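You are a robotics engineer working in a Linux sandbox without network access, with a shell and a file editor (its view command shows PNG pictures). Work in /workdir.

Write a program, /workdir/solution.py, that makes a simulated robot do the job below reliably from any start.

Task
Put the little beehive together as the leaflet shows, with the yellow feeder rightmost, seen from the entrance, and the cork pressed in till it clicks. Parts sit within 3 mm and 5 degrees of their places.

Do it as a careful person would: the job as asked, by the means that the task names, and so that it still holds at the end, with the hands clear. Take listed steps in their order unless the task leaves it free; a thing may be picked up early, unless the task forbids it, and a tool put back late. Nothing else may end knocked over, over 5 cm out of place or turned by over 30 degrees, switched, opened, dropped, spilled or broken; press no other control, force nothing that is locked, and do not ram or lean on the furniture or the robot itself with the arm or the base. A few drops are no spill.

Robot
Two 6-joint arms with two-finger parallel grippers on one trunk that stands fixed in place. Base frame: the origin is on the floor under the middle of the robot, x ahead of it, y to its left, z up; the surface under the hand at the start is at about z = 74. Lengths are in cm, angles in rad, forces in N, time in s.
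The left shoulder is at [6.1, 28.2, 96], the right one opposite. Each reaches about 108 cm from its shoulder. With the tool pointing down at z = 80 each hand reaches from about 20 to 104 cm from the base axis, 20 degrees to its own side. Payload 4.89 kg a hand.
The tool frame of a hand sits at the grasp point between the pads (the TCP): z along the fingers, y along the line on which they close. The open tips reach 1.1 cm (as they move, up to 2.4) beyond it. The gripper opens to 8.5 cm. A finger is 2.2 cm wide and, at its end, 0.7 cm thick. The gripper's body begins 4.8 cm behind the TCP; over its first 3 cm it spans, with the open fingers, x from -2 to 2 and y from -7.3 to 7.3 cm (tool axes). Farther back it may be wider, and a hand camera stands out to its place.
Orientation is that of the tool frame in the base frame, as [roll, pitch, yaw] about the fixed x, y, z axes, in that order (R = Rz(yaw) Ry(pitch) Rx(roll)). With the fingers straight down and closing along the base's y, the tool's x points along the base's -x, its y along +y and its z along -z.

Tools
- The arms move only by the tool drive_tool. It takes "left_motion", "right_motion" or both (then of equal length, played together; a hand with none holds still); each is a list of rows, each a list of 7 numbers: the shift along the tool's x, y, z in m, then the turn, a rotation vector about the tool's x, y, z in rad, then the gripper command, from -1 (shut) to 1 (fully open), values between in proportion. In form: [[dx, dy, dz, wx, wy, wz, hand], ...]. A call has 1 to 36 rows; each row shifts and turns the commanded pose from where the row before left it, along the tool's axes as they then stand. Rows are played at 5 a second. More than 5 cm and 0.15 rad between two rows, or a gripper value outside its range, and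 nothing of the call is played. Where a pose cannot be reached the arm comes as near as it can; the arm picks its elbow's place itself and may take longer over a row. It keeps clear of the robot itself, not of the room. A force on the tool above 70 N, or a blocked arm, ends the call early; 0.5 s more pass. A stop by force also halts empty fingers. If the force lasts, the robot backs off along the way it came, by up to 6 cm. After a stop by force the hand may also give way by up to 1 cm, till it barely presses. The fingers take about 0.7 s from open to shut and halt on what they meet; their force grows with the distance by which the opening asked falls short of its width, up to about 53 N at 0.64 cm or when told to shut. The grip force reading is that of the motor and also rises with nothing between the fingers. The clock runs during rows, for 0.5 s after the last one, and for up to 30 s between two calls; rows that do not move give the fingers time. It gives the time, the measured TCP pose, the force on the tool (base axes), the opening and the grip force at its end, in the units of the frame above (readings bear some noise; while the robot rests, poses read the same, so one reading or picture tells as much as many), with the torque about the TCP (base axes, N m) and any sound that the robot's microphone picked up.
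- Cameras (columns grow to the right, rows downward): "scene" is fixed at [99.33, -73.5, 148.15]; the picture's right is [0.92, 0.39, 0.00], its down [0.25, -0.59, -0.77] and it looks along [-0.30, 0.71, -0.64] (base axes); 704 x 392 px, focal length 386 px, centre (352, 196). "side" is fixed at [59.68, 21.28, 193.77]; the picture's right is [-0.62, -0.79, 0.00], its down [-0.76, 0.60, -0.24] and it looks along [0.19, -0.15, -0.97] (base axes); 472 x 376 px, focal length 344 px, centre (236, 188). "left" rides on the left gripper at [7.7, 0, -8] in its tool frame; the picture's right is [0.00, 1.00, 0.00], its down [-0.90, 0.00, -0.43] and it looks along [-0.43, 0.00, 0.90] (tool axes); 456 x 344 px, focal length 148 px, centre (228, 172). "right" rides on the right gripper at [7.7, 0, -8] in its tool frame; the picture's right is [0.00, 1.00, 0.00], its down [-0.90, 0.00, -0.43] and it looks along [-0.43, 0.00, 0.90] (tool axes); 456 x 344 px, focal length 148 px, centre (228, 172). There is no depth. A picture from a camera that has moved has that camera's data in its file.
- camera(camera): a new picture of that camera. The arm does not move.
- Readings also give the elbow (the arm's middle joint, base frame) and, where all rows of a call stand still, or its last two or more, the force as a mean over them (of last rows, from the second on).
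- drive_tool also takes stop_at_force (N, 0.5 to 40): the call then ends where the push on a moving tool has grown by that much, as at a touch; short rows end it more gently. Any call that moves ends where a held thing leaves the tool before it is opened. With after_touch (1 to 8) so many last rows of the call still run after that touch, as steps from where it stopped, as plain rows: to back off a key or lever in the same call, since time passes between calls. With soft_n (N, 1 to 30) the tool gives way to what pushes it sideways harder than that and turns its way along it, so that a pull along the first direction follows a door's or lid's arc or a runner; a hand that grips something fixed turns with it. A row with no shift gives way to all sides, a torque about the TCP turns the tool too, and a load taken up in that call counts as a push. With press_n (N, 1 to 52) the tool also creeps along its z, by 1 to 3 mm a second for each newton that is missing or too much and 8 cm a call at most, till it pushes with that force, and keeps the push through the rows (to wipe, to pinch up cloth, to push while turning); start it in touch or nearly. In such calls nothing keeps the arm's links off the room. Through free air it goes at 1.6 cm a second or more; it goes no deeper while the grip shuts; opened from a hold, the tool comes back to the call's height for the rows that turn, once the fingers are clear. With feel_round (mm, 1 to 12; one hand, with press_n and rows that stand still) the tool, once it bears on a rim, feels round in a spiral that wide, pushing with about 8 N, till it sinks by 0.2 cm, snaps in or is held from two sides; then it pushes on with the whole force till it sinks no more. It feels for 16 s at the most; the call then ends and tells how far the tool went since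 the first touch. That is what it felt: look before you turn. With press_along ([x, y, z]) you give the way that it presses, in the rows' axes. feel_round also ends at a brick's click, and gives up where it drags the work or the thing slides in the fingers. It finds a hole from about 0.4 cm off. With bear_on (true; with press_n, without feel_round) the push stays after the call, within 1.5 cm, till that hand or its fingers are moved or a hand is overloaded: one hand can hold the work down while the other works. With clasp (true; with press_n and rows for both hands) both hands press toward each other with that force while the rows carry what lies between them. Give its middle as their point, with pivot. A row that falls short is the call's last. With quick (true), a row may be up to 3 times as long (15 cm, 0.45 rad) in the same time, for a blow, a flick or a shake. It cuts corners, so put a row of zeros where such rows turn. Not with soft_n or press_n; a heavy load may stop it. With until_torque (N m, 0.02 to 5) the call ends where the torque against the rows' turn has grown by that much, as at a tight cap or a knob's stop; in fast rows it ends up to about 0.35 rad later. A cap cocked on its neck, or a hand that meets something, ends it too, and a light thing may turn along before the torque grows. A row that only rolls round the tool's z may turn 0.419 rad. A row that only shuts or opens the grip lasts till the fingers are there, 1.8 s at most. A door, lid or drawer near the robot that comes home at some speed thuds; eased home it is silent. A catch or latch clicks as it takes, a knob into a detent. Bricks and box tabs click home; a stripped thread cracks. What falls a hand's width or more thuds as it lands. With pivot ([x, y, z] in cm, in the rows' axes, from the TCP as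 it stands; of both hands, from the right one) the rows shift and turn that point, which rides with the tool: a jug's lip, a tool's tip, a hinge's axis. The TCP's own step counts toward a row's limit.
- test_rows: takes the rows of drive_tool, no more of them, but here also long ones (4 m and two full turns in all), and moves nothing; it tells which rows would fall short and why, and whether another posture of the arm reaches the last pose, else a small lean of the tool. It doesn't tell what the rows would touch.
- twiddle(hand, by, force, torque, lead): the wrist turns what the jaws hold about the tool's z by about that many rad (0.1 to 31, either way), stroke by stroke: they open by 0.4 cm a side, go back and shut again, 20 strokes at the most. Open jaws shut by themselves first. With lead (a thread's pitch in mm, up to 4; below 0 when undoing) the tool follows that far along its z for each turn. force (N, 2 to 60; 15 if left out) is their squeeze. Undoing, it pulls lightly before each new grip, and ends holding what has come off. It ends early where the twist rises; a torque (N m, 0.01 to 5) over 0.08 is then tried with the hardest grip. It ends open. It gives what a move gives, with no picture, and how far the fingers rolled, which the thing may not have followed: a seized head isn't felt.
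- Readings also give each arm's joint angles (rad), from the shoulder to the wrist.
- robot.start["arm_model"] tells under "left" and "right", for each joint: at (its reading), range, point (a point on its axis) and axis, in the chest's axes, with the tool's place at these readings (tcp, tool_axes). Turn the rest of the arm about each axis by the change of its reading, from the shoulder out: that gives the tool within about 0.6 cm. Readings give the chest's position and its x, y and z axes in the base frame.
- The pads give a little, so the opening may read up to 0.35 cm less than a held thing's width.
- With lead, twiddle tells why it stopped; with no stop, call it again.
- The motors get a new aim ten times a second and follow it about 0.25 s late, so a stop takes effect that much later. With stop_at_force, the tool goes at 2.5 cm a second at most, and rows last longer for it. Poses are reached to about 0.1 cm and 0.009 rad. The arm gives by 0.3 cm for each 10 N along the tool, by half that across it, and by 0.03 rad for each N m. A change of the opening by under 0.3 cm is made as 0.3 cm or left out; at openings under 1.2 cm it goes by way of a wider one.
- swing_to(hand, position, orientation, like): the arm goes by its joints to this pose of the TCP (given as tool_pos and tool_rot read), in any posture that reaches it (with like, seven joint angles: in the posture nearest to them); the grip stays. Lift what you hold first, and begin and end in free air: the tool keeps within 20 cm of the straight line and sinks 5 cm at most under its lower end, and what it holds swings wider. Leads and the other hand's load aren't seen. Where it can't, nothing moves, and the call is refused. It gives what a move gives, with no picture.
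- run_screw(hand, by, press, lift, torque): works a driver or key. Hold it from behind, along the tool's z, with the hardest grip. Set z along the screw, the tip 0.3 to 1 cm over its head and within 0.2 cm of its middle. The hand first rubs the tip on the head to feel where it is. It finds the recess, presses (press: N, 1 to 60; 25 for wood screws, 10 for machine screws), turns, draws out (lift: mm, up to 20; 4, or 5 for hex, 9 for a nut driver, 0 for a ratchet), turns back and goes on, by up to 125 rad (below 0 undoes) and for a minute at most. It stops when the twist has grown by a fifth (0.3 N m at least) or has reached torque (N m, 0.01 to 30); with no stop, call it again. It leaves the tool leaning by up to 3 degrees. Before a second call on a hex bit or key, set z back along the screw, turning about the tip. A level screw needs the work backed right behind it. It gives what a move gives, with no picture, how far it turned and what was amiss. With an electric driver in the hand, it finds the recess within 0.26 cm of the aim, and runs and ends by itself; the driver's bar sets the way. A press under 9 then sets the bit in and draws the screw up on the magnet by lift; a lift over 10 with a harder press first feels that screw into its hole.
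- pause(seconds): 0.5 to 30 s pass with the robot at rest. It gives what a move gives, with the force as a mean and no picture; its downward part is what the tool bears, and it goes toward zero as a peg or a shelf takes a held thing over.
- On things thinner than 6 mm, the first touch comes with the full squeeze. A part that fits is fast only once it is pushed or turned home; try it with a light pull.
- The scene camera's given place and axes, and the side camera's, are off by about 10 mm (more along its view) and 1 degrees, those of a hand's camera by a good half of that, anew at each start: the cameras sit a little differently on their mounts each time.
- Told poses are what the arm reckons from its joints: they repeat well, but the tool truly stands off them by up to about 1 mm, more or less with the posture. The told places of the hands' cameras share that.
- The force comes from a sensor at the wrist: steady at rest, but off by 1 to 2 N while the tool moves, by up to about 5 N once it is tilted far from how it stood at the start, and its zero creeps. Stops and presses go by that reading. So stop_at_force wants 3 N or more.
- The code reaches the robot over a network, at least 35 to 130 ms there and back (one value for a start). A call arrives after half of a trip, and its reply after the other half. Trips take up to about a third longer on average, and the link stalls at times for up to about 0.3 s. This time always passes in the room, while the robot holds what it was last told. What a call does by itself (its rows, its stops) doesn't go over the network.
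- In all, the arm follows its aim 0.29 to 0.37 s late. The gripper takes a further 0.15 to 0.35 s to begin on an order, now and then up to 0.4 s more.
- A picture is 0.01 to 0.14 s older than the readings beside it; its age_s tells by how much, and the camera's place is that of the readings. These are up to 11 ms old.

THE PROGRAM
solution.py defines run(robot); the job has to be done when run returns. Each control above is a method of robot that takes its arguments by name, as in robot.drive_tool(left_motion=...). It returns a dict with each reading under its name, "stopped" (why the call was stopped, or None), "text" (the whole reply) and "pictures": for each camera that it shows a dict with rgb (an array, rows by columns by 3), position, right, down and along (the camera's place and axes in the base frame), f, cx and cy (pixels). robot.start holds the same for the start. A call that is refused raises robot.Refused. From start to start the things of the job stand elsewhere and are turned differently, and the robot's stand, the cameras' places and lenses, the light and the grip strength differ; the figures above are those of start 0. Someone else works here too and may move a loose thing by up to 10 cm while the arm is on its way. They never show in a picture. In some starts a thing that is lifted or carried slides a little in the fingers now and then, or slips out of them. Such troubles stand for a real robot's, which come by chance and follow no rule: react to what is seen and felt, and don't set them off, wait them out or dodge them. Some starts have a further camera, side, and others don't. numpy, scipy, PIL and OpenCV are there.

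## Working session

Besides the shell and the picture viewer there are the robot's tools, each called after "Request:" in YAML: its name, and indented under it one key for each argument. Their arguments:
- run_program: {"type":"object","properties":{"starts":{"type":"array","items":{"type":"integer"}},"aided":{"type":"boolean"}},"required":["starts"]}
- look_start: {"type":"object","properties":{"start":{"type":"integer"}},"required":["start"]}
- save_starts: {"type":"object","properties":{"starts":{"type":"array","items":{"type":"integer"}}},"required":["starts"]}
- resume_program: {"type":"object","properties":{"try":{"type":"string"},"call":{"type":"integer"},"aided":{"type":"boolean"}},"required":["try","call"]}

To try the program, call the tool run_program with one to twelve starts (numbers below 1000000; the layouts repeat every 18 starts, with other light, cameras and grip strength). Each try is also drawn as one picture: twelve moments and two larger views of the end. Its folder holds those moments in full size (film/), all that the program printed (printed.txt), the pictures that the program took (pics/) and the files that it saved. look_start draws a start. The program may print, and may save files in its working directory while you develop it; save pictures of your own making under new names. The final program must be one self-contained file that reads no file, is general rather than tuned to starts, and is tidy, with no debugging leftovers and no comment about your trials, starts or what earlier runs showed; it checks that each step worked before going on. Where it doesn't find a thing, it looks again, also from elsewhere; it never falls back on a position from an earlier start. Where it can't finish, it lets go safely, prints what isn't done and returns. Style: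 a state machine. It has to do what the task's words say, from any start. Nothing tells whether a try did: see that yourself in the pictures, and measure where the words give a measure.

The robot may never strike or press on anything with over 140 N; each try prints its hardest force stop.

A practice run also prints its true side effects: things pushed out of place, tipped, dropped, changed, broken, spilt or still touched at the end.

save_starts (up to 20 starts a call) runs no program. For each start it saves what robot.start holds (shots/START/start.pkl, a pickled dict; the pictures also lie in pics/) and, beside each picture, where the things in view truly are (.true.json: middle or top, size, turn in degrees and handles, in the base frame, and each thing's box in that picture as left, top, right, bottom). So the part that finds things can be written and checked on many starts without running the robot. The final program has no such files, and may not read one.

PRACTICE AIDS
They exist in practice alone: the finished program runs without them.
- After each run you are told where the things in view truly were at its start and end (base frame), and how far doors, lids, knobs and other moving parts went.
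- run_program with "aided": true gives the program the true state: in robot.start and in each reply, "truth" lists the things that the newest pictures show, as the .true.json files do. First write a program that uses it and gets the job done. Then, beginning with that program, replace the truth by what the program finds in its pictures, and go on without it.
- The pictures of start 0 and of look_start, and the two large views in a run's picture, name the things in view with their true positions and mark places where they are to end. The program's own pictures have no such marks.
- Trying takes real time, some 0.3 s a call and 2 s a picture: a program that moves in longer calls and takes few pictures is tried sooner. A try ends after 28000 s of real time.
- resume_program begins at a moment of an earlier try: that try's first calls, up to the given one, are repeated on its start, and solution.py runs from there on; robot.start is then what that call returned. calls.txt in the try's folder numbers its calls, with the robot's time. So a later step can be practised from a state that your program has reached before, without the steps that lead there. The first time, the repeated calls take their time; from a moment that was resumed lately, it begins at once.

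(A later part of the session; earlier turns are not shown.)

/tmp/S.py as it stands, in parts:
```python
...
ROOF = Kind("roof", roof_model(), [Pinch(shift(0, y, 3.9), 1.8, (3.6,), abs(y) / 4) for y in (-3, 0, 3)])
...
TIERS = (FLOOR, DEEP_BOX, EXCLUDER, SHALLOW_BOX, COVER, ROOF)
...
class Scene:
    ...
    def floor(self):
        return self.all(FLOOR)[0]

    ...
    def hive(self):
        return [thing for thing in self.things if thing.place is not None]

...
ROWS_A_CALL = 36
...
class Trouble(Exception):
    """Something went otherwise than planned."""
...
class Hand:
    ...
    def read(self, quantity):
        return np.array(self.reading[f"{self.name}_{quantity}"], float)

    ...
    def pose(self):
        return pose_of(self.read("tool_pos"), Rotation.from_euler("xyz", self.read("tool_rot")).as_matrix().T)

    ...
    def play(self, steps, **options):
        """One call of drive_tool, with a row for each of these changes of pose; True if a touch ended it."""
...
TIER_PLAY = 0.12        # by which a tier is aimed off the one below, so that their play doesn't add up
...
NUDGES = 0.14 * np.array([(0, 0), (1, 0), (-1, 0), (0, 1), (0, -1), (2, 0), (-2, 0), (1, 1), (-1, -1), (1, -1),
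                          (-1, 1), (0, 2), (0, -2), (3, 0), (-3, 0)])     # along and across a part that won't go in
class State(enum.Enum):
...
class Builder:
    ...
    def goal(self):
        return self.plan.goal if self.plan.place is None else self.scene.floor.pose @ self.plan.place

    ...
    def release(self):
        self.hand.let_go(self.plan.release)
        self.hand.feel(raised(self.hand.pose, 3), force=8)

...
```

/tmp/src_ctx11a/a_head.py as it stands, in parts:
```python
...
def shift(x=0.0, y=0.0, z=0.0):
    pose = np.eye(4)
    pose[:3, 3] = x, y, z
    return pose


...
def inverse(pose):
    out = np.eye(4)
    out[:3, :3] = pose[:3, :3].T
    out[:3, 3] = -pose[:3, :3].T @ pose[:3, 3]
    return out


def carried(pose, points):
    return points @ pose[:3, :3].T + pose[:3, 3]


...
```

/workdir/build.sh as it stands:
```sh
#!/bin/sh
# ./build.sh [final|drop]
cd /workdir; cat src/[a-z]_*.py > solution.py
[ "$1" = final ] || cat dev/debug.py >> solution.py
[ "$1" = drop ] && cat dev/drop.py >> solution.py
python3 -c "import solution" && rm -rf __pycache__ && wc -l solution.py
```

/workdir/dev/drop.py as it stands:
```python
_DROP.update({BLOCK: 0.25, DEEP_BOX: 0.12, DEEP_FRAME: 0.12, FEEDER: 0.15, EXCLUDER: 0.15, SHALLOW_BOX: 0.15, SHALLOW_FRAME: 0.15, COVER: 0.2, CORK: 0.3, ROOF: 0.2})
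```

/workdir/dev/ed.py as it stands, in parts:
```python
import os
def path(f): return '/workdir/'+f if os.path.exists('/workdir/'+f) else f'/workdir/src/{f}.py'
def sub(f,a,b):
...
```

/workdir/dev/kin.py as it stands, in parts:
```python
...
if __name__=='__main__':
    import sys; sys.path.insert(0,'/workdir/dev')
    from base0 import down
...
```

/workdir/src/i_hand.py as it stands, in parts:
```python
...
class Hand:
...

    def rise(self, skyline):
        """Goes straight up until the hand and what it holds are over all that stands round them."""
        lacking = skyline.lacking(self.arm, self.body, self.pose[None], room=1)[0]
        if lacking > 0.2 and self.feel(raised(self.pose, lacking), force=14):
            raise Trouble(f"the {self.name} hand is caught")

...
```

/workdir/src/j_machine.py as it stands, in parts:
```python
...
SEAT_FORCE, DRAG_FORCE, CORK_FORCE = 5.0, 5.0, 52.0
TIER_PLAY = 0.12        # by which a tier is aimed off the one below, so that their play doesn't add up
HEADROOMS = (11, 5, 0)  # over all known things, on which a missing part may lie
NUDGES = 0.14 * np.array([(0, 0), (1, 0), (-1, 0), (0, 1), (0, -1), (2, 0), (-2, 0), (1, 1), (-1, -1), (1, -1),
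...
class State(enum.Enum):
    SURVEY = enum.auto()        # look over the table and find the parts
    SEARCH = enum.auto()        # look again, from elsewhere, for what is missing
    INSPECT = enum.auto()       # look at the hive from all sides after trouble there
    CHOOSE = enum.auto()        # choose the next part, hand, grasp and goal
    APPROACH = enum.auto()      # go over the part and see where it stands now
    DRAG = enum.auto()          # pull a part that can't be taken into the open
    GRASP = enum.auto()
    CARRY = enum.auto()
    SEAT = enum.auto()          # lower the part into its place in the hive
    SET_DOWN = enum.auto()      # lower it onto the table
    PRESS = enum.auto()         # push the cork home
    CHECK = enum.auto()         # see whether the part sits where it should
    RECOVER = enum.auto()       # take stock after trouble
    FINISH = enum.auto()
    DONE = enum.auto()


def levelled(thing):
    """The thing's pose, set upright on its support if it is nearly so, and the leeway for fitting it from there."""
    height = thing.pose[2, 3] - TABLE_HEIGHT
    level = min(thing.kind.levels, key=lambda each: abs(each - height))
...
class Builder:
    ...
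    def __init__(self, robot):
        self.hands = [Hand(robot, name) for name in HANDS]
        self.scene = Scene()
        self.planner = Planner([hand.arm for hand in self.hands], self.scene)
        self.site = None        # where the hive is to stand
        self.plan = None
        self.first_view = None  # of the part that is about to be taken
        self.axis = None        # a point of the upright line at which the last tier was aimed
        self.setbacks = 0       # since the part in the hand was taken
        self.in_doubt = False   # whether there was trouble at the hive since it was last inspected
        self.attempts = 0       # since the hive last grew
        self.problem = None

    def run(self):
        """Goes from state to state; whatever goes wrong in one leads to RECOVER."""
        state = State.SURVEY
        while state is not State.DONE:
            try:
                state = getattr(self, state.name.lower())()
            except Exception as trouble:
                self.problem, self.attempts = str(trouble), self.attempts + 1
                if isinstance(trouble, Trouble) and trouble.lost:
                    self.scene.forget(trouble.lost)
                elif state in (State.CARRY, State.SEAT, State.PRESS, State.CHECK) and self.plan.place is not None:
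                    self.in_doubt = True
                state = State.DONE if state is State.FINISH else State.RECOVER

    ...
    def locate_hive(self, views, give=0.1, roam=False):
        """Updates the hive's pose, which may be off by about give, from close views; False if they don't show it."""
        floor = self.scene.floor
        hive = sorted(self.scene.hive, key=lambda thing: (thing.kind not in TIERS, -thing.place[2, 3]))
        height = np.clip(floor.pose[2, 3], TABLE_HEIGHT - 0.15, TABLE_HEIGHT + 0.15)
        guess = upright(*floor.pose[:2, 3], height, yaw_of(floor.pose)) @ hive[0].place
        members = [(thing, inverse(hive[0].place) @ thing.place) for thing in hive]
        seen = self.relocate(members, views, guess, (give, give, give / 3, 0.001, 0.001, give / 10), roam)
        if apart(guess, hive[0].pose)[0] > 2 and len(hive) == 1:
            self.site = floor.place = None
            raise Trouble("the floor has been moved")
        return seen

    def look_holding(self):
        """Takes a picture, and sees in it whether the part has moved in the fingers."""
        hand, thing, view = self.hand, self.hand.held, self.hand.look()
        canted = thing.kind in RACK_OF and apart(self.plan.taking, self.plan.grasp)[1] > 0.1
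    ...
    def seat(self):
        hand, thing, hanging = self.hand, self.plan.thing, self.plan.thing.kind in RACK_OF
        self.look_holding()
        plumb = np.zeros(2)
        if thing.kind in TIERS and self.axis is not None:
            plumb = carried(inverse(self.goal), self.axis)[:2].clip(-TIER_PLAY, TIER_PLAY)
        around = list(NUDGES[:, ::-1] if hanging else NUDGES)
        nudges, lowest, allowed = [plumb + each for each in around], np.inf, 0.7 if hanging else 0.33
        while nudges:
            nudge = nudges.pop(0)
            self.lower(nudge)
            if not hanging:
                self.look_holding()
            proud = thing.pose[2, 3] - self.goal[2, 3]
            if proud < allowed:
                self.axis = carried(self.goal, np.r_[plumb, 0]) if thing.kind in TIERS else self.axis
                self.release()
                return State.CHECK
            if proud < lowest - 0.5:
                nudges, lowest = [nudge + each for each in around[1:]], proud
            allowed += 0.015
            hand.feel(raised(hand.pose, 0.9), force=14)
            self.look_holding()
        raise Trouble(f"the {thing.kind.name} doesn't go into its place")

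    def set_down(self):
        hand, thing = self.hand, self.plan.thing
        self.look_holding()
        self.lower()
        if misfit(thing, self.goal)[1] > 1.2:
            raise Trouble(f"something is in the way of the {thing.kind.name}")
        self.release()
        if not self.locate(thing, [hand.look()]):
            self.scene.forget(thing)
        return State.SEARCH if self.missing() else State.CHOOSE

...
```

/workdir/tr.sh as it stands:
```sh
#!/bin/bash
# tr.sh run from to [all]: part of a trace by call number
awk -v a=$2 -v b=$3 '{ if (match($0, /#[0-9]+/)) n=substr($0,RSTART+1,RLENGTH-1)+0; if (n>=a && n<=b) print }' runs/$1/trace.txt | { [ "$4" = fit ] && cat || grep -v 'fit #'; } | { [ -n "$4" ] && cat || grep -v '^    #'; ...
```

```bash
cd /workdir && cat > solution.py <<'EOF'
import numpy as np
from scipy.spatial.transform import Rotation
np.set_printoptions(precision=2, suppress=True, linewidth=200)
TN=['deep hive box','queen excluder','shallow hive box','inner cover','hive roof']
def run(robot):
    S={'r':robot.start}
    def show(tag):
        T={t['name']:t for t in robot.camera(camera='scene')['truth']}
        fl=T['hive floor']; a=np.radians(fl['yaw']); o=np.array(fl['centre'][:2])+1.5*np.array([-np.sin(a),np.cos(a)])
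        print(tag,o,*[np.array(T[k]['centre'][:2])-o for k in TN],[T[k]['yaw'] for k in TN],[T[k]['centre'][2] for k in TN][-2:],S['r']['right_wrist_force'],S['r']['stopped'],S['r']['right_tool_pos'])
        return o-np.array(T['hive roof']['centre'][:2])
    def go(P,**k):
        R=Rotation.from_euler('xyz',S['r']['right_tool_rot']).as_matrix()
        P=np.vstack([S['r']['right_tool_pos'][:2],P,P[-1]])
        rows=[[*map(float,R.T@np.r_[d,0]/100),0,0,0,-1] for d in np.diff(P,axis=0)]
        S['r']=robot.drive_tool(right_motion=rows,**k)
    c=np.array(robot.start['right_tool_pos'][:2])+show('start')
    for i,(A,turns,n) in enumerate([(0.4,4,35),(0.5,4,35),(0.5,3,35),(0.6,4,35),(0.4,3,35),(0.7,4,35)]):
        t=np.linspace(0,1,n)
        go(c+(A*(1-t))[:,None]*np.c_[np.cos(2*np.pi*turns*t),np.sin(2*np.pi*turns*t)],stop_at_force=15)
        show(f'spiral {A} {turns}')
        d=0.5*np.array([(1,1),(-1,1),(1,-1),(-1,-1)][i%4])
        go(np.array([c+d/2,c+d]),stop_at_force=15); show('  shoved')
EOF
python3 -c "import solution"; rm -rf __pycache__
```

```text
(no output)
```

Request:
resume_program:
  try: "027_start88"
  call: 433
  aided: true

```text
start 88: the program ran to its end; ended at 782 s after 25 calls; force stops 0; side effects: bh roof is still touched; picture: runs/033_start88/film.png
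truly, at the start (base frame, cm): hive floor middle [87.0, -4.2, 75.9], turned -91.0 degrees; entrance block middle [70.0, -7.3, 75.0], turned 17.0 degrees; deep hive box middle [99.2, 31.6, 79.8], turned 171.0 degrees; deep frame middle [66.4, 34.8, 80.5], turned -14.0 degrees; deep frame middle [74.8, 32.8, 80.5], turned -14.0 degrees; deep frame middle [79.0, 31.8, 80.5], turned -14.0 degrees; frame feeder middle [70.6, 33.8, 80.5], turned -14.0 degrees; queen excluder middle [72.7, 14.4, 75.5], turned 8.0 degrees; shallow hive box middle [96.0, -50.6, 78.2], turned -102.0 degrees; shallow frame middle [66.3, -47.6, 78.9], turned 9.0 degrees; shallow frame middle [70.5, -46.9, 78.9], turned 9.0 degrees; shallow frame middle [96.1, -23.4, 77.3], turned -178.0 degrees; shallow frame middle [79.0, -45.5, 78.9], turned 9.0 degrees; inner cover middle [94.0, 14.0, 75.5], turned 0.0 degrees; hive roof middle [76.8, -25.0, 76.7], turned 5.0 degrees; cork bung middle [70.0, -2.2, 75.1], turned 109.0 degrees
truly, at the end (base frame, cm): hive floor middle [81.4, -6.0, 75.9], turned 90.0 degrees; entrance block middle [86.3, -6.0, 76.2], turned 90.0 degrees; deep hive box middle [79.8, -5.9, 83.1], turned 90.0 degrees; deep frame middle [79.9, -11.1, 83.2], turned -90.0 degrees; deep frame middle [79.9, -7.7, 83.2], turned -90.0 degrees; deep frame middle [79.8, -4.2, 83.2], turned -90.0 degrees; frame feeder middle [79.9, -0.7, 83.2], turned -90.0 degrees; queen excluder middle [79.8, -5.8, 89.8], turned -90.0 degrees; shallow hive box middle [79.7, -5.8, 95.0], turned -90.0 degrees; shallow frame middle [79.7, -7.6, 95.1], turned 90.0 degrees; shallow frame middle [79.7, -4.1, 95.1], turned 90.0 degrees; shallow frame middle [79.6, -0.5, 95.1], turned -90.0 degrees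; shallow frame middle [79.7, -11.0, 95.1], turned 90.0 degrees; inner cover middle [79.6, -5.7, 100.1], turned -90.0 degrees; hive roof middle [79.4, -5.5, 103.8], turned -90.0 degrees; cork bung middle [79.6, -5.7, 100.0], turned 111.0 degrees
start [79.9 -6. ] [-0.1 -0.1] [-0.2 -0.2] [-0.2 -0.3] [-0.1 -0.4] [-0.1 -0.4] [90.0, -90.0, -90.0, -90.0, -90.0] [100.1, 103.8] [-0.7, -0.7, -2.6] stopped in row 8 (right hand): the force on the tool changed by as much as was asked; the commanded pose now lies on the row's line, as far along as the tool got [79.32, -6.38, 107.64]
spiral 0.4 4 [79.9 -6. ] [-0.1 -0.1] [-0.1  0. ] [-0.1  0.1] [-0.1  0.1] [-0.1  0. ] [90.0, -89.0, -90.0, -90.0, -90.0] [100.1, 103.7] [-0.9, -0.5, -1.2] None [79.42, -5.97, 107.62]
  shoved [79.9 -6. ] [-0.1  0. ] [-0.1  0.1] [0.  0.2] [0.1 0.3] [0.3 0.4] [90.0, -90.0, -90.0, -90.0, -90.0] [100.1, 103.8] [-4.2, -4.5, -1.1] None [79.77, -5.6, 107.71]
spiral 0.5 4 [79.9 -6. ] [-0.1  0. ] [0.  0.1] [0.  0.2] [0.1 0.2] [0.1 0.1] [90.0, -90.0, -90.0, -90.0, -90.0] [100.1, 103.8] [-0.4, -0.6, -2.7] None [79.59, -5.89, 107.65]
  shoved [79.9 -6. ] [-0.1  0. ] [-0.1  0.1] [-0.2  0.2] [-0.3  0.3] [-0.5  0.5] [90.0, -90.0, -90.0, -90.0, -90.0] [100.1, 103.9] [2.9, -3.9, -0.4] None [78.97, -5.55, 107.81]
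spiral 0.5 3 [79.9 -6. ] [-0.1  0. ] [-0.1  0.1] [-0.2  0.2] [-0.2  0.2] [-0.2  0.2] [90.0, -90.0, -90.0, -90.0, -90.0] [100.1, 103.7] [-1.3, 0.0, -0.4] None [79.26, -5.83, 107.63]
  shoved [79.9 -6. ] [-0.1  0. ] [0.1 0. ] [ 0.2 -0.1] [ 0.3 -0.2] [ 0.4 -0.3] [90.0, -90.0, -90.0, -90.0, -90.0] [100.1, 103.8] [-3.6, 2.9, 0.3] None [79.91, -6.31, 107.65]
spiral 0.6 4 [79.9 -6. ] [-0.1  0. ] [ 0.  -0.1] [ 0.  -0.1] [ 0.  -0.1] [ 0.  -0.1] [90.0, -90.0, -90.0, -90.0, -90.0] [100.1, 103.7] [-0.8, 0.2, -0.3] None [79.42, -6.13, 107.62]
  shoved [79.9 -6. ] [-0.1  0. ] [-0.1 -0.1] [-0.2 -0.2] [-0.3 -0.3] [-0.4 -0.4] [90.0, -90.0, -90.0, -90.0, -90.0] [100.1, 103.8] [2.8, 3.3, 0.3] None [79.06, -6.4, 107.65]
spiral 0.4 3 [79.9 -6. ] [-0.1  0. ] [-0.2 -0.1] [-0.2 -0.1] [-0.1 -0.1] [-0.2  0. ] [90.0, -90.0, -90.0, -90.0, -90.0] [100.1, 103.7] [-1.3, 0.2, -0.2] None [79.29, -6.06, 107.65]
  shoved [79.9 -6. ] [0. 0.] [0.1 0.1] [0.2 0.2] [0.3 0.3] [0.4 0.4] [90.0, -90.0, -90.0, -90.0, -90.0] [100.1, 103.8] [-3.9, -3.9, 0.2] None [79.88, -5.67, 107.64]
spiral 0.7 4 [79.9 -6. ] [-0.1  0.1] [0.  0.2] [0.  0.2] [0.  0.2] [0.  0.2] [90.0, -90.0, -90.0, -90.0, -90.0] [100.1, 103.7] [-0.9, -0.4, -0.3] None [79.55, -5.83, 107.62]
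  shoved [79.9 -6. ] [-0.1  0.1] [-0.1  0.2] [-0.2  0.2] [-0.3  0.3] [-0.5  0.5] [90.0, -90.0, -90.0, -90.0, -90.0] [100.1, 103.8] [2.9, -3.7, -0.6] None [79.01, -5.56, 107.64]
```

```bash
cd /workdir && cp -r src /tmp/src_v1 && cat dev/ed.py && python3 - <<'EOF'
import sys; sys.path.insert(0,'/workdir/dev')
import re
def sub(f,a,b):
    p=f'/workdir/src/{f}.py'; s=open(p).read(); assert s.count(a)==1,(f,a,s.count(a)); open(p,'w').write(s.replace(a,b))
M='j_machine'
sub(M,"TIER_PLAY = 0.12        # by which a tier is aimed off the one below, so that their play doesn't add up\n",
      "STACK_PLAY = 0.5        # by which the top of the hive can shift over its floor, as each tier has some play\n")
sub(M,"    SET_DOWN = enum.auto()      # lower it onto the table\n",
      "    SET_DOWN = enum.auto()      # lower it onto the table\n    TRUE_UP = enum.auto()       # draw the tiers into line by the roof\n")
sub(M,"        self.axis = None        # a point of the upright line at which the last tier was aimed\n",
      "        self.footings = []      # where the floor's middle was seen before a box hid it\n")
sub(M,"""                elif state in (State.CARRY, State.SEAT, State.PRESS, State.CHECK) and self.plan.place is not None:
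""","""                elif state in AT_THE_HIVE and self.plan.place is not None:
""")
sub(M,"""    DONE = enum.auto()

""","""    DONE = enum.auto()


AT_THE_HIVE = (State.CARRY, State.SEAT, State.TRUE_UP, State.PRESS, State.CHECK)

""")
sub(M,"""            raise Trouble("the floor has been moved")
        return seen
""","""            raise Trouble("the floor has been moved")
        if seen and hive[0] is floor:
            here = floor.pose[:2, 3]
            self.footings = [each for each in self.footings if np.linalg.norm(each - here) < 0.25] + [here]
        return seen
""")
sub(M,"""        plumb = np.zeros(2)
        if thing.kind in TIERS and self.axis is not None:
            plumb = carried(inverse(self.goal), self.axis)[:2].clip(-TIER_PLAY, TIER_PLAY)
        around = list(NUDGES[:, ::-1] if hanging else NUDGES)
        nudges, lowest, allowed = [plumb + each for each in around], np.inf, 0.7 if hanging else 0.33
""","""        around = list(NUDGES[:, ::-1] if hanging else NUDGES)
        nudges, lowest, allowed = around[:], np.inf, 0.7 if hanging else 0.33
""")
sub(M,"""            if proud < allowed:
                self.axis = carried(self.goal, np.r_[plumb, 0]) if thing.kind in TIERS else self.axis
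                self.release()
""","""            if proud < allowed:
                if thing.kind is ROOF and self.footings:
                    return State.TRUE_UP
                self.release()
""")
sub(M,"""    def set_down(self):
""","""    def true_up(self):
        \"\"\"Rubs the roof round the floor's axis in ever smaller circles; the tiers under it follow and stay on it.\"\"\"
        hand, axis = self.hand, np.mean(self.footings, axis=0)
        lean = self.goal[:2, 3] - axis
        if np.linalg.norm(lean) < 1.3 * STACK_PLAY:     # or else the floor too has been shifted
            centre = shift(*axis - hand.held.pose[:2, 3]) @ hand.pose
            for _ in range(4):
                if hand.spiral_in(centre, STACK_PLAY) or np.linalg.norm((hand.pose - centre)[:2, 3]) < 0.06:
                    break
            for thing in self.scene.hive:
                thing.pose = shift(*-lean) @ thing.pose
        self.release()
        return State.CHECK

    def set_down(self):
""")
sub('i_hand',"""    def rise(self, skyline):
""","""    def spiral_in(self, centre, radius):
        \"\"\"Goes round a pose in a level spiral that ends on it; True if something held the hand up.\"\"\"
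        shares = np.linspace(1, 0, ROWS_A_CALL - 1)
        offsets = radius * shares * np.array([np.cos(8 * np.pi * shares), np.sin(8 * np.pi * shares)])
        path = [self.pose] + [shift(*offset) @ centre for offset in offsets.T] + [centre]
        return self.play([inverse(a) @ b for a, b in zip(path, path[1:])], stop_at_force=15)

    def rise(self, skyline):
""")
EOF
grep -n "def shift" -A4 src/a_head.py; ./build.sh
```

```text
import os
def path(f): return '/workdir/'+f if os.path.exists('/workdir/'+f) else f'/workdir/src/{f}.py'
def sub(f,a,b):
    f=path(f); s=open(f).read(); assert s.count(a)==1,(f,s.count(a),a); open(f,'w').write(s.replace(a,b))
def between(f,a,b,new):
    """replace from the start of a up to (not including) b"""
    f=path(f); s=open(f).read(); assert s.count(a)==1,(f,s.count(a),a); i=s.index(a); j=s.index(b,i+1); open(f,'w').write(s[:i]+new+s[j:])
24:def shift(x=0.0, y=0.0, z=0.0):
25-    pose = np.eye(4)
26-    pose[:3, 3] = x, y, z
27-    return pose
28-
2482 solution.py
```

```bash
cd /workdir && python3 - <<'EOF'
import sys; sys.path.insert(0,'/workdir/dev')
from ed import *
sub('j_machine',"""            for _ in range(4):
                if hand.spiral_in(centre, STACK_PLAY) or np.linalg.norm((hand.pose - centre)[:2, 3]) < 0.06:
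                    break
""","""            for share in (1, 0.9, 0.8, 0.7):
                hand.spiral_in(centre, share * STACK_PLAY)
                if np.linalg.norm((hand.pose - centre)[:2, 3]) < 0.06:
                    break
""")
sub('i_hand',"level spiral that ends on it; True if something held the hand up.","level spiral that ends on it, unless something holds the hand up.")
sub('i_hand',"        return self.play([inverse(a) @ b for a, b in zip(path, path[1:])], stop_at_force=15)","        self.play([inverse(a) @ b for a, b in zip(path, path[1:])], stop_at_force=15)")
EOF
./build.sh
```

```text
2483 solution.py
```

Request:
run_program:
  starts: [141,142,143,144,145,146]
  aided: true

```text
start 141: the program ran to its end; ended at 4879 s after 1324 calls; force stops 0; side effects: none; picture: runs/034_start141/film.png
truly, at the start (base frame, cm): hive floor middle [86.9, -0.3, 75.9], turned -170.0 degrees; entrance block middle [73.0, 5.7, 75.0], turned 61.0 degrees; deep hive box middle [107.6, 41.8, 79.8], turned 30.0 degrees; deep frame middle [68.3, 38.7, 80.5], turned -19.0 degrees; deep frame middle [76.4, 35.9, 80.5], turned -19.0 degrees; deep frame middle [80.5, 34.5, 80.5], turned -19.0 degrees; frame feeder middle [72.4, 37.3, 80.5], turned -19.0 degrees; queen excluder middle [72.0, 18.4, 75.5], turned -1.0 degrees; shallow hive box middle [94.1, -45.6, 78.2], turned 104.0 degrees; shallow frame middle [66.8, -36.5, 78.9], turned 0.0 degrees; shallow frame middle [74.2, -46.5, 77.3], turned 107.0 degrees; shallow frame middle [99.0, -20.8, 77.3], turned 121.0 degrees; shallow frame middle [79.7, -36.5, 78.9], turned 0.0 degrees; inner cover middle [96.3, 19.6, 75.5], turned 8.0 degrees; hive roof middle [74.5, -19.5, 76.7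], turned 0.0 degrees; cork bung middle [65.7, -0.2, 75.1], turned -93.0 degrees
truly, at the end (base frame, cm): hive floor middle [77.8, 0.0, 75.9], turned 90.0 degrees; entrance block middle [82.7, 0.0, 76.2], turned -90.0 degrees; deep hive box middle [76.3, 0.0, 83.0], turned 90.0 degrees; deep frame middle [76.3, -5.3, 83.1], turned -90.0 degrees; deep frame middle [76.3, -1.8, 83.1], turned -90.0 degrees; deep frame middle [76.3, 1.7, 83.1], turned -90.0 degrees; frame feeder middle [76.3, 5.2, 83.1], turned -90.0 degrees; queen excluder middle [76.3, -0.1, 89.8], turned -90.0 degrees; shallow hive box middle [76.3, -0.2, 94.9], turned 90.0 degrees; shallow frame middle [18.0, 2.8, 5.5], turned 10.0 degrees; shallow frame middle [76.3, -2.0, 95.0], turned 90.0 degrees; shallow frame middle [76.2, 1.5, 95.0], turned 90.0 degrees; shallow frame middle [76.4, -5.5, 95.0], turned 90.0 degrees; inner cover middle [96.3, 19.5, 75.5], turned 8.0 degrees; hive roof middle [74.5, -19.5, 76.7], turned 0.0 degrees; cork bung middle [65.7, -0.2, 75.1], turned -93.0 degrees
eft the fingers')
#141 found deep box [105.3  39.2  79.7] up [-0.  0.  1.] err [-0.   -0.03 -0.06] yaw 0.4 tilt 0.2/0
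#296 found shallow box [101.  -39.8  78.1] up [0. 0. 1.] err [-0.12 -0.12 -0.09] yaw -0.4 tilt 0.2/0
#329 carry TROUBLE Trouble('the shallow frame left the fingers')
#420 found shallow frame [ 60.4 -31.2  78.1] up [-0.24  0.12 -0.96] err [-19.33   5.32  -0.83] yaw 55.1 tilt 164.4/0
#420 turn shallow frame to [68. 18. 79.] up [0.  1.  0.2] cost 11
#427 grasp TROUBLE Trouble("the shallow frame wasn't between the fingers")
#428 turn shallow frame to [68. 18. 79.] up [0.  1.  0.2] cost 13
#433 grasp TROUBLE Trouble("the shallow frame wasn't between the fingers")
#434 turn shallow frame to [92. -1. 79.] up [ 0.  -1.   0.2] cost 12
#529 found shallow frame [78.8  8.6 92.7] up [-0.04 -0.14  0.99] err [-20.22  29.4   15.38] yaw -17.2 tilt 8.7/0
#536 grasp TROUBLE Trouble("the shallow frame wasn't between the fingers")
#611 drag shallow frame to [70. 17. 75.] up [-0.  0.  1.] cost 1
#713 found shallow frame [ 72.5 -65.2  76.8] up [ 0.26 -0.13 -0.96] err [ -3.94 -59.74 -18.19] yaw 52.7 tilt 163.0/0
#713 turn shallow frame to [71. 16. 79.] up [0.  1.  0.2] cost 15
#807 found shallow frame [76.8 63.8 81.4] up [-0.    1.    0.08] err [  0.64  62.28 -13.57] yaw 3.6 tilt 85.6/0
#807 turn shallow frame to [73. 20. 79.] up [0.  1.  0.2] cost 7
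#902 found shallow frame [77.2  4.2 96.5] up [-0.    0.31 -0.95] err [1.02 2.69 1.52] yaw -1.9 tilt 162.0/0
#902 turn shallow frame to [66. 17. 79.] up [ 0.  -1.   0.2] cost 12
#1008 found shallow frame [74.8  3.4 99.4] up [0.16 0.82 0.54] err [-1.44  1.88  4.44] yaw 5.0 tilt 57.1/0
#1008 turn shallow frame to [102.  37.  79.] up [0.  1.  0.2] cost 10
#1058 found shallow frame [ 68.9 -26.4  84.5] up [-0.72  0.62 -0.32] err [ -7.54 -20.93 -10.49] yaw 19.2 tilt 108.5/0
#1058 turn shallow frame to [74. 16. 74.] up [0. 0. 1.] cost 13
#1152 found shallow frame [ 71.1 -64.5  79.6] up [0.26 0.87 0.42] err [ -5.29 -58.99 -15.4 ] yaw 9.4 tilt 65.0/0
#1152 turn shallow frame to [ 90. -40.  74.] up [0. 0. 1.] cost 3
#1217 found shallow frame [72.1 -3.5 88.9] up [-0.71  0.71  0.05] err [-4.2  -1.54 -6.11] yaw 55.6 tilt 87.2/0
#1315 found shallow frame [68.8  3.8 92.6] up [-0.17 -0.03  0.98] err [-7.39  2.27 -2.39] yaw -86.0 tilt 10.0/0
#1321 grasp TROUBLE Trouble("the shallow frame wasn't between the fingers")
Not done (no grasp and no way were found for the next part): shallow frame, inner cover, cork, roof
calls 1324 real 6219

start 142: the program ran to its end; ended at 712 s after 402 calls; force stops 0; side effects: none; picture: runs/034_start142/film.png
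truly, at the start (base frame, cm): hive floor middle [87.0, -4.2, 75.9], turned -91.0 degrees; entrance block middle [70.0, -7.3, 75.0], turned 17.0 degrees; deep hive box middle [99.2, 31.6, 79.8], turned 171.0 degrees; deep frame middle [66.4, 34.8, 80.5], turned -14.0 degrees; deep frame middle [74.8, 32.8, 80.5], turned -14.0 degrees; deep frame middle [79.0, 31.8, 80.5], turned -14.0 degrees; frame feeder middle [70.6, 33.8, 80.5], turned -14.0 degrees; queen excluder middle [72.7, 14.4, 75.5], turned 8.0 degrees; shallow hive box middle [96.0, -50.6, 78.2], turned -102.0 degrees; shallow frame middle [66.3, -47.6, 78.9], turned 9.0 degrees; shallow frame middle [70.5, -46.9, 78.9], turned 9.0 degrees; shallow frame middle [96.1, -23.4, 77.3], turned -178.0 degrees; shallow frame middle [79.0, -45.5, 78.9], turned 9.0 degrees; inner cover middle [94.0, 14.0, 75.5], turned 0.0 degrees; hive roof middle [76.8, -25.0, 76.7], turned 5.0 degrees; cork bung middle [70.0, -2.2, 75.1], turned 109.0 degrees
truly, at the end (base frame, cm): hive floor middle [83.5, -4.1, 75.9], turned 90.0 degrees; entrance block middle [88.4, -4.1, 76.2], turned 90.0 degrees; deep hive box middle [82.0, -4.0, 83.0], turned 90.0 degrees; deep frame middle [81.9, -9.3, 83.1], turned -90.0 degrees; deep frame middle [81.9, -5.8, 83.1], turned -90.0 degrees; deep frame middle [82.1, -2.3, 83.1], turned -90.0 degrees; frame feeder middle [81.9, 1.2, 83.1], turned -90.0 degrees; queen excluder middle [82.0, -4.1, 89.8], turned -90.0 degrees; shallow hive box middle [82.0, -4.1, 94.9], turned -90.0 degrees; shallow frame middle [81.9, -5.8, 95.0], turned 90.0 degrees; shallow frame middle [82.0, -2.5, 95.0], turned 90.0 degrees; shallow frame middle [81.9, 1.1, 95.0], turned 90.0 degrees; shallow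 frame middle [82.0, -9.3, 95.0], turned 90.0 degrees; inner cover middle [82.0, -4.1, 100.1], turned 90.0 degrees; hive roof middle [82.0, -4.1, 103.7], turned -90.0 degrees; cork bung middle [82.0, -4.1, 99.9], turned 109.0 degrees
The hive is built.
calls 402 real 685

start 143: the program ran to its end; ended at 792 s after 453 calls; force stops 0; side effects: none; picture: runs/034_start143/film.png
truly, at the start (base frame, cm): hive floor middle [82.4, -0.4, 75.9], turned -88.0 degrees; entrance block middle [97.9, 6.5, 75.0], turned 64.0 degrees; deep hive box middle [93.7, 41.9, 79.8], turned 19.0 degrees; deep frame middle [65.4, 35.2, 80.5], turned 3.0 degrees; deep frame middle [73.9, 35.7, 80.5], turned 3.0 degrees; deep frame middle [78.2, 36.0, 80.5], turned 3.0 degrees; frame feeder middle [69.7, 35.5, 80.5], turned 3.0 degrees; queen excluder middle [73.0, 19.6, 75.5], turned 3.0 degrees; shallow hive box middle [97.9, -24.5, 78.2], turned -85.0 degrees; shallow frame middle [66.4, -35.4, 78.9], turned -2.0 degrees; shallow frame middle [70.7, -35.6, 78.9], turned -2.0 degrees; shallow frame middle [74.9, -35.8, 78.9], turned -2.0 degrees; shallow frame middle [87.9, -41.7, 77.3], turned 133.0 degrees; inner cover middle [107.3, 19.2, 75.5], turned 4.0 degrees; hive roof middle [77.2, -19.7, 76.7], turned 1.0 degrees; cork bung middle [68.5, -6.2, 75.1], turned -128.0 degrees
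truly, at the end (base frame, cm): hive floor middle [72.0, -0.5, 75.9], turned 180.0 degrees; entrance block middle [72.0, 4.5, 76.2], turned 0.0 degrees; deep hive box middle [71.9, -2.1, 83.0], turned 0.0 degrees; deep frame middle [70.1, -2.0, 83.1], turned 0.0 degrees; deep frame middle [73.7, -2.0, 83.1], turned 0.0 degrees; deep frame middle [77.2, -2.1, 83.1], turned 0.0 degrees; frame feeder middle [66.6, -2.2, 83.1], turned 0.0 degrees; queen excluder middle [71.9, -2.0, 89.8], turned 0.0 degrees; shallow hive box middle [71.9, -2.0, 94.9], turned 0.0 degrees; shallow frame middle [73.6, -2.0, 95.0], turned 0.0 degrees; shallow frame middle [66.6, -2.0, 95.0], turned 0.0 degrees; shallow frame middle [70.2, -2.0, 95.0], turned 0.0 degrees; shallow frame middle [77.1, -2.0, 95.0], turned -180.0 degrees; inner cover middle [72.0, -2.0, 100.1], turned 0.0 degrees; hive roof middle [71.9, -2.0, 103.7], turned 0.0 degrees; cork bung middle [72.0, -2.0, 99.9], turned -126.0 degrees
#70 carry TROUBLE Trouble('the entrance block left the fingers')
#79 found entrance block [74.2  0.4 76.1] up [-0.01 -0.03  1.  ] err [-0.2  -0.02 -0.1 ] yaw 0.1 tilt 1.6/0
The hive is built.
calls 453 real 755

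start 144: the program ran to its end; ended at 899 s after 453 calls; force stops 0; side effects: none; picture: runs/034_start144/film.png
truly, at the start (base frame, cm): hive floor middle [81.9, 9.7, 75.9], turned -85.0 degrees; entrance block middle [99.5, 5.3, 75.0], turned 68.0 degrees; deep hive box middle [96.0, 53.5, 79.8], turned 87.0 degrees; deep frame middle [68.6, 49.2, 80.5], turned -8.0 degrees; deep frame middle [77.2, 48.0, 80.5], turned -8.0 degrees; deep frame middle [81.4, 47.4, 80.5], turned -8.0 degrees; frame feeder middle [72.9, 48.6, 80.5], turned -8.0 degrees; queen excluder middle [72.3, 30.8, 75.5], turned 0.0 degrees; shallow hive box middle [94.8, -31.6, 78.2], turned 112.0 degrees; shallow frame middle [67.0, -32.8, 78.9], turned 12.0 degrees; shallow frame middle [71.2, -31.9, 78.9], turned 12.0 degrees; shallow frame middle [75.5, -31.0, 78.9], turned 12.0 degrees; shallow frame middle [95.6, -13.3, 77.3], turned 45.0 degrees; inner cover middle [93.3, 28.4, 75.5], turned -2.0 degrees; hive roof middle [72.4, -13.3, 76.7], turned 5.0 degrees; cork bung middle [89.0, -3.9, 75.1], turned 4.0 degrees
truly, at the end (base frame, cm): hive floor middle [81.9, 9.6, 75.9], turned -85.0 degrees; entrance block middle [77.0, 9.2, 76.2], turned 95.0 degrees; deep hive box middle [83.3, 9.8, 83.0], turned 95.0 degrees; deep frame middle [83.2, 11.5, 83.1], turned -85.0 degrees; deep frame middle [83.6, 8.1, 83.1], turned -85.0 degrees; deep frame middle [82.8, 15.1, 83.1], turned -84.0 degrees; frame feeder middle [83.8, 4.6, 83.1], turned -85.0 degrees; queen excluder middle [83.4, 9.9, 89.8], turned -84.0 degrees; shallow hive box middle [83.4, 9.9, 94.9], turned 96.0 degrees; shallow frame middle [82.9, 15.0, 95.0], turned 96.0 degrees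; shallow frame middle [83.5, 8.1, 95.0], turned 95.0 degrees; shallow frame middle [83.9, 4.7, 95.0], turned 95.0 degrees; shallow frame middle [83.3, 11.7, 95.0], turned 96.0 degrees; inner cover middle [83.4, 9.9, 100.1], turned 96.0 degrees; hive roof middle [83.4, 9.9, 103.7], turned 96.0 degrees; cork bung middle [83.4, 9.9, 99.9], turned -12.0 degrees
#65 carry TROUBLE Trouble('the deep box left the fingers')
#80 found deep box [89.8 38.2 81.8] up [0.17 0.14 0.98] err [-0.05  0.02  0.03] yaw 0.8 tilt 12.7/13
#229 carry TROUBLE Trouble('the shallow box left the fingers')
#237 found shallow box [ 95.1 -31.6  78.2] up [-0.  0.  1.] err [-0.06  0.01 -0.04] yaw 0.4 tilt 0.2/0
The hive is built.
calls 453 real 855

start 145: the program ran to its end; ended at 736 s after 409 calls; force stops 0; side effects: none; picture: runs/034_start145/film.png
truly, at the start (base frame, cm): hive floor middle [84.3, -0.5, 75.9], turned -93.0 degrees; entrance block middle [64.3, -1.4, 75.0], turned -119.0 degrees; deep hive box middle [99.0, 42.8, 79.8], turned -18.0 degrees; deep frame middle [66.4, 41.4, 80.5], turned -8.0 degrees; deep frame middle [74.9, 40.2, 80.5], turned -8.0 degrees; deep frame middle [79.2, 39.6, 80.5], turned -8.0 degrees; frame feeder middle [70.7, 40.8, 80.5], turned -8.0 degrees; queen excluder middle [74.0, 23.7, 75.5], turned -5.0 degrees; shallow hive box middle [96.4, -43.1, 78.2], turned -94.0 degrees; shallow frame middle [64.2, -41.7, 77.3], turned -5.0 degrees; shallow frame middle [92.1, -19.7, 77.3], turned 28.0 degrees; shallow frame middle [77.1, -40.2, 78.9], turned -12.0 degrees; shallow frame middle [101.3, -9.7, 77.3], turned 168.0 degrees; inner cover middle [96.5, 21.6, 75.5], turned 28.0 degrees; hive roof middle [74.0, -20.8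, 76.7], turned 3.0 degrees; cork bung middle [66.5, 12.5, 75.1], turned 102.0 degrees
truly, at the end (base frame, cm): hive floor middle [77.4, 0.4, 75.9], turned 105.0 degrees; entrance block middle [82.1, 1.7, 76.2], turned -75.0 degrees; deep hive box middle [75.9, 0.0, 83.0], turned -75.0 degrees; deep frame middle [75.5, 1.6, 83.1], turned -75.0 degrees; deep frame middle [77.4, -5.0, 83.1], turned -75.0 degrees; deep frame middle [76.4, -1.7, 83.1], turned -75.0 degrees; queen excluder middle [75.9, 0.0, 89.8], turned -74.0 degrees; shallow hive box middle [75.9, 0.2, 94.9], turned -74.0 degrees; shallow frame middle [75.5, 1.9, 95.0], turned 106.0 degrees; shallow frame middle [76.5, -1.6, 95.0], turned 106.0 degrees; shallow frame middle [77.4, -5.0, 95.0], turned -74.0 degrees; shallow frame middle [74.5, 5.1, 95.0], turned 106.0 degrees; inner cover middle [76.0, 0.1, 100.1], turned -74.0 degrees; hive roof middle [75.9, 0.1, 103.7], turned -74.0 degrees; cork bung middle [76.0, 0.1, 99.9], turned 96.0 degrees; tall frame holder middle [72.8, 40.5, 79.6], turned -8.0 degrees
The hive is built.
calls 409 real 700

start 146: the program ran to its end; ended at 663 s after 386 calls; force stops 0; side effects: none; picture: runs/034_start146/film.png
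truly, at the start (base frame, cm): hive floor middle [80.5, 5.4, 75.9], turned 84.0 degrees; entrance block middle [63.2, -0.9, 75.0], turned -89.0 degrees; deep hive box middle [101.1, 49.1, 79.8], turned 103.0 degrees; deep frame middle [70.6, 43.7, 80.5], turned -20.0 degrees; deep frame middle [78.6, 40.8, 80.5], turned -20.0 degrees; deep frame middle [82.7, 39.3, 80.5], turned -20.0 degrees; frame feeder middle [74.6, 42.3, 80.5], turned -20.0 degrees; queen excluder middle [73.3, 24.0, 75.5], turned 0.0 degrees; shallow hive box middle [97.1, -35.0, 78.2], turned -151.0 degrees; shallow frame middle [68.1, -31.9, 78.9], turned -10.0 degrees; shallow frame middle [72.4, -32.6, 78.9], turned -10.0 degrees; shallow frame middle [76.6, -33.4, 78.9], turned -10.0 degrees; shallow frame middle [93.2, -16.9, 77.3], turned 144.0 degrees; inner cover middle [104.9, 18.4, 75.5], turned 2.0 degrees; hive roof middle [72.7, -14.8, 76.7], turned 3.0 degrees; cork bung middle [65.0, 12.0, 75.1], turned 175.0 degrees
truly, at the end (base frame, cm): hive floor middle [80.5, 5.4, 75.9], turned 84.0 degrees; entrance block middle [85.4, 4.8, 76.2], turned -96.0 degrees; deep hive box middle [79.1, 5.5, 83.0], turned 84.0 degrees; deep frame middle [79.0, 3.7, 83.1], turned -96.0 degrees; deep frame middle [79.3, 7.2, 83.1], turned -96.0 degrees; frame feeder middle [79.7, 10.6, 83.1], turned -96.0 degrees; queen excluder middle [79.2, 5.5, 89.8], turned -96.0 degrees; shallow hive box middle [79.2, 5.5, 94.9], turned -96.0 degrees; shallow frame middle [78.9, 3.8, 95.0], turned -96.0 degrees; shallow frame middle [79.7, 10.8, 95.0], turned -96.0 degrees; shallow frame middle [79.4, 7.3, 95.0], turned -96.0 degrees; shallow frame middle [78.6, 0.3, 95.0], turned 84.0 degrees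; inner cover middle [79.2, 5.5, 100.1], turned 84.0 degrees; hive roof middle [79.2, 5.5, 103.7], turned -96.0 degrees; cork bung middle [79.2, 5.5, 100.0], turned 169.0 degrees; tall frame holder middle [76.6, 41.5, 79.6], turned -20.0 degrees
The hive is built.
calls 386 real 605
```

```bash
cd /workdir; ./tr.sh 034_start141 312 330 | cut -c1-220
```

```text
 lower [0. 0.] -> 0.06
 hold [ 0.04 -0. -0.07 -0. 0.06 -0. ] err [-0.06 -0.1 -0.09] yaw 0.5 tilt 0.4/0
CHECK #315 real 693
 misfit aside 0.10 proud 0.08
 CHECKED shallow box m 0.79 0.78 aside 0.10 proud 0.08 OK err [-0.08 -0.08 -0.05] yaw 0.2 tilt 0.1/0
CHOOSE #319 real 695
== shallow frame at [ 66.91 -36.59 75.6 -0.05 -2.16 -0.13] right lean 0 cant 0 pinch [0. 0. 5.6] w1.8 open 3.4/2.2 cost 1.2 -> hive [76.24 -5.43 91.65 0.06 0.08 90.22] at
APPROACH #319 real 696
 locate shallow rack True 
 locate shallow frame True err [-0.12 -0.05 -0.05] yaw -0.1 tilt 0.1/0
GRASP #322 real 700
 locate shallow rack True 
 locate shallow frame True err [-0.09 -0.09 -0.07] yaw -0.0 tilt 0.1/0
 locate shallow rack True 
 locate shallow frame True err [-0.1 -0.07 -0.07] yaw -0.1 tilt 0.1/0
 hold [-0.01 -0. 0.04 -0. -0.05 -0. ] err [-0.14 -0.09 -0.04] yaw 0.2 tilt 0.5/0
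CARRY #328 real 708
 TROUBLE Trouble('the shallow frame left the fingers') 
RECOVER #329 real 710
SEARCH #330 real 711
```

View /workdir/runs/034_start141/film.png

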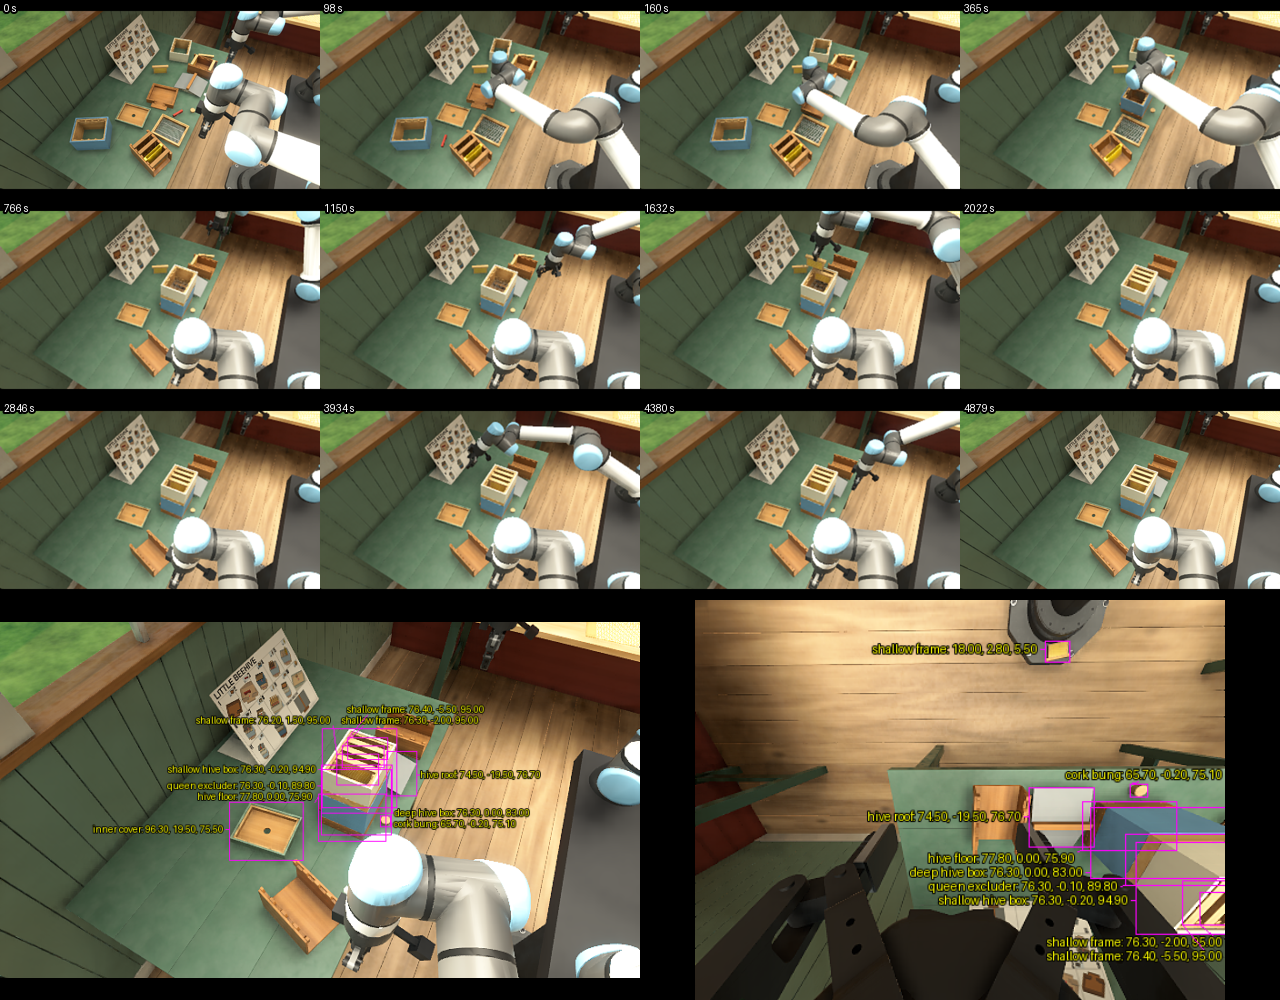

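```bash
cd /workdir && grep -E "#32[3-9] t|#330 t" runs/034_start141/trace.txt | cut -c1-330; grep -n "^def route" -A42 src/h_plan.py src/g_arm.py | cut -d: -f2- | sed 's/^src[^ ]*py-//' ; grep -n "^class Skyline" -A62 src/*.py | sed 's/^src[^ ]*py-//'
```

```text
    #323 t615 r rows 2  [66.67, -36.57, 86.61] w 3.4 g 0.1 F [0.6, 0.1, -0.1] T [-0.01, 0.09, -0.02]
    #324 t617 r rows 9 {'stop_at_force': 4} [66.69, -36.57, 83.64] w 3.4 g 0.1 F [0.5, 0.8, -0.2] T [-0.08, 0.05, 0.0]
    #326 t620 r rows 2  [66.7, -36.57, 83.65] w 1.8 g 62.3 F [0.4, 0.7, 0.1] T [-0.08, 0.05, 0.0]
    #327 t624 r rows 20 {'stop_at_force': 14} [66.69, -36.56, 92.17] w 1.8 g 61.4 F [0.4, 0.4, -0.3] T [-0.03, 0.03, -0.01]
    #329 t627 r rows 16  [74.05, -21.49, 103.1] w 0.0 g 46.9 F [-0.1, 0.0, -0.5] T [0.01, -0.02, -0.01] heard: thud stopped in row 8 (right hand): the held thing left the tool; the commanded pose is now the measured one
    #330 t628 r rows 2  [74.04, -21.46, 103.09] w 2.2 g 0.2 F [-0.3, -0.1, -0.1] T [0.05, -0.06, -0.03] heard: thud
114:def route(arm, skyline, body, start, goal, room=2):
115-    """Poses from above the start to above the goal, over all that stands between; None if there is no way.
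116-
117-    They lie closest near the ends, where the hand is low among the things.  Where the straight way
118-    is out of reach, one that is pulled in toward the shoulder is tried.
119-    """
120-    shares = (1 - np.cos(np.linspace(0, np.pi, 61))) / 2
121-    least_slack = min(room * LEAST_SLACK / 4, arm.postures(start[None])[0][0] - 0.05)
122-    swing = yaw_of(goal @ inverse(start))
123-    tilt = rotation_vector(inverse(start) @ turn(z=-swing) @ goal)

125-        turned = np.clip((shares - 0.15) / 0.7, 0, 1) if pull else shares
126-        poses = np.tile(np.eye(4), (len(shares), 1, 1))
, :3, :3] = (Rotation.from_rotvec(np.outer(turned, swing * UP)).as_matrix() @ start[:3, :3]
128-                            @ Rotation.from_rotvec(np.outer(turned, tilt)).as_matrix())
, :3, 3] = start[:3, 3] + np.outer(shares, goal[:3, 3] - start[:3, 3])
130-        pulled = pull * np.minimum(4 * np.minimum(shares, 1 - shares), 1)
, :2, 3] -= pulled[:, None] * unit(poses[:, :2, 3] - arm.base[:2])
, 0, 3] = np.maximum(poses[:, 0, 3], min(skyline.front + 6, start[0, 3], goal[0, 3]))

134-            lack = skyline.lacking(arm, body, poses, room)
-1] = np.max([lack[:-2], lack[1:-1], lack[2:]], axis=0)
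, 2, 3] = arch(shares, poses[:, 2, 3] + lack)

138-                return list(poses)
139-    return None
140-
141-

143-    """Points all over the gripper and over the (model, place) that it holds, in the tool frame."""
:5]
:2])])
src/g_arm.py:68:class Skyline:
69-    """How high things stand over each square centimetre, for moving above them."""
70-    CORNER, SIZE = np.array([0, -120]), (160, 240)
71-
72-    def __init__(self, things, headroom=0.0):
73-        self.tops = np.full(self.SIZE, TABLE_HEIGHT, np.float32)
74-        for thing in things:
75-            self.tops = np.maximum(self.tops, self.covered(thing.points) * np.float32(thing.points[:, 2].max()))
76-        self.tops += headroom
77-        self.front = min(thing.points[:, 0].min() for thing in things) if things else 0
78-        self.grown = {room: cv2.dilate(self.tops, cv2.getStructuringElement(cv2.MORPH_ELLIPSE, (2 * room + 1,) * 2))
79-                      for room in (1, 2, 4, 5)}
80-
81-    @classmethod
82-    def cells(cls, points):
83-        cells = np.clip(np.rint(points[..., :2] - cls.CORNER).astype(np.int32), 0, np.int32(cls.SIZE) - 1)
84-        return cells[..., 0], cells[..., 1]
85-
86-    @classmethod
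87-    def covered(cls, points):
88-        """The cells under the points' convex hull."""
89-        outline = cv2.convexHull(np.stack(cls.cells(points)[::-1], axis=1))
90-        return cv2.fillConvexPoly(np.zeros(cls.SIZE, np.uint8), outline, 1)
91-
92-    def lacking(self, arm, body, poses, room=2):
93-        """How much each pose must rise for the body's points (in the tool frame) and the arm to pass with this room."""
94-        points = body @ poses[:, :3, :3].transpose(0, 2, 1) + poses[:, None, :3, 3]
95-        lack = []
96-        for grown, places, margin in ((room, points, 2.0), (room + 3, arm.postures(poses)[2], LINK_RADIUS + 1)):
97-            lack.append((self.grown[grown][self.cells(places)] + margin - places[..., 2]).max(axis=1))
98-        return np.maximum(np.maximum(*lack), 0)
99-
100-
101-def arch(places, heights):
102-    """The lowest line without a dip that nowhere lies under these heights."""
103-    corners = []
104-    for x, y in zip(places, heights):
105-        while len(corners) > 1:
106-            (x0, y0), (x1, y1) = corners[-2:]
107-            if (y1 - y0) * (x - x0) > (y - y0) * (x1 - x0):
108-                break
109-            corners.pop()
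110-        corners.append((x, y))
111-    return np.interp(places, *np.transpose(corners))
112-
113-
114-def route(arm, skyline, body, start, goal, room=2):
115-    """Poses from above the start to above the goal, over all that stands between; None if there is no way.
116-
117-    They lie closest near the ends, where the hand is low among the things.  Where the straight way
118-    is out of reach, one that is pulled in toward the shoulder is tried.
119-    """
120-    shares = (1 - np.cos(np.linspace(0, np.pi, 61))) / 2
121-    least_slack = min(room * LEAST_SLACK / 4, arm.postures(start[None])[0][0] - 0.05)
122-    swing = yaw_of(goal @ inverse(start))
123-    tilt = rotation_vector(inverse(start) @ turn(z=-swing) @ goal)
124-    for pull, swing in itertools.product((0, 12, 24), (swing, swing - np.copysign(2 * np.pi, swing))):
125-        turned = np.clip((shares - 0.15) / 0.7, 0, 1) if pull else shares
126-        poses = np.tile(np.eye(4), (len(shares), 1, 1))
127-        poses[:, :3, :3] = (Rotation.from_rotvec(np.outer(turned, swing * UP)).as_matrix() @ start[:3, :3]
128-                            @ Rotation.from_rotvec(np.outer(turned, tilt)).as_matrix())
129-        poses[:, :3, 3] = start[:3, 3] + np.outer(shares, goal[:3, 3] - start[:3, 3])
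130-        pulled = pull * np.minimum(4 * np.minimum(shares, 1 - shares), 1)
```

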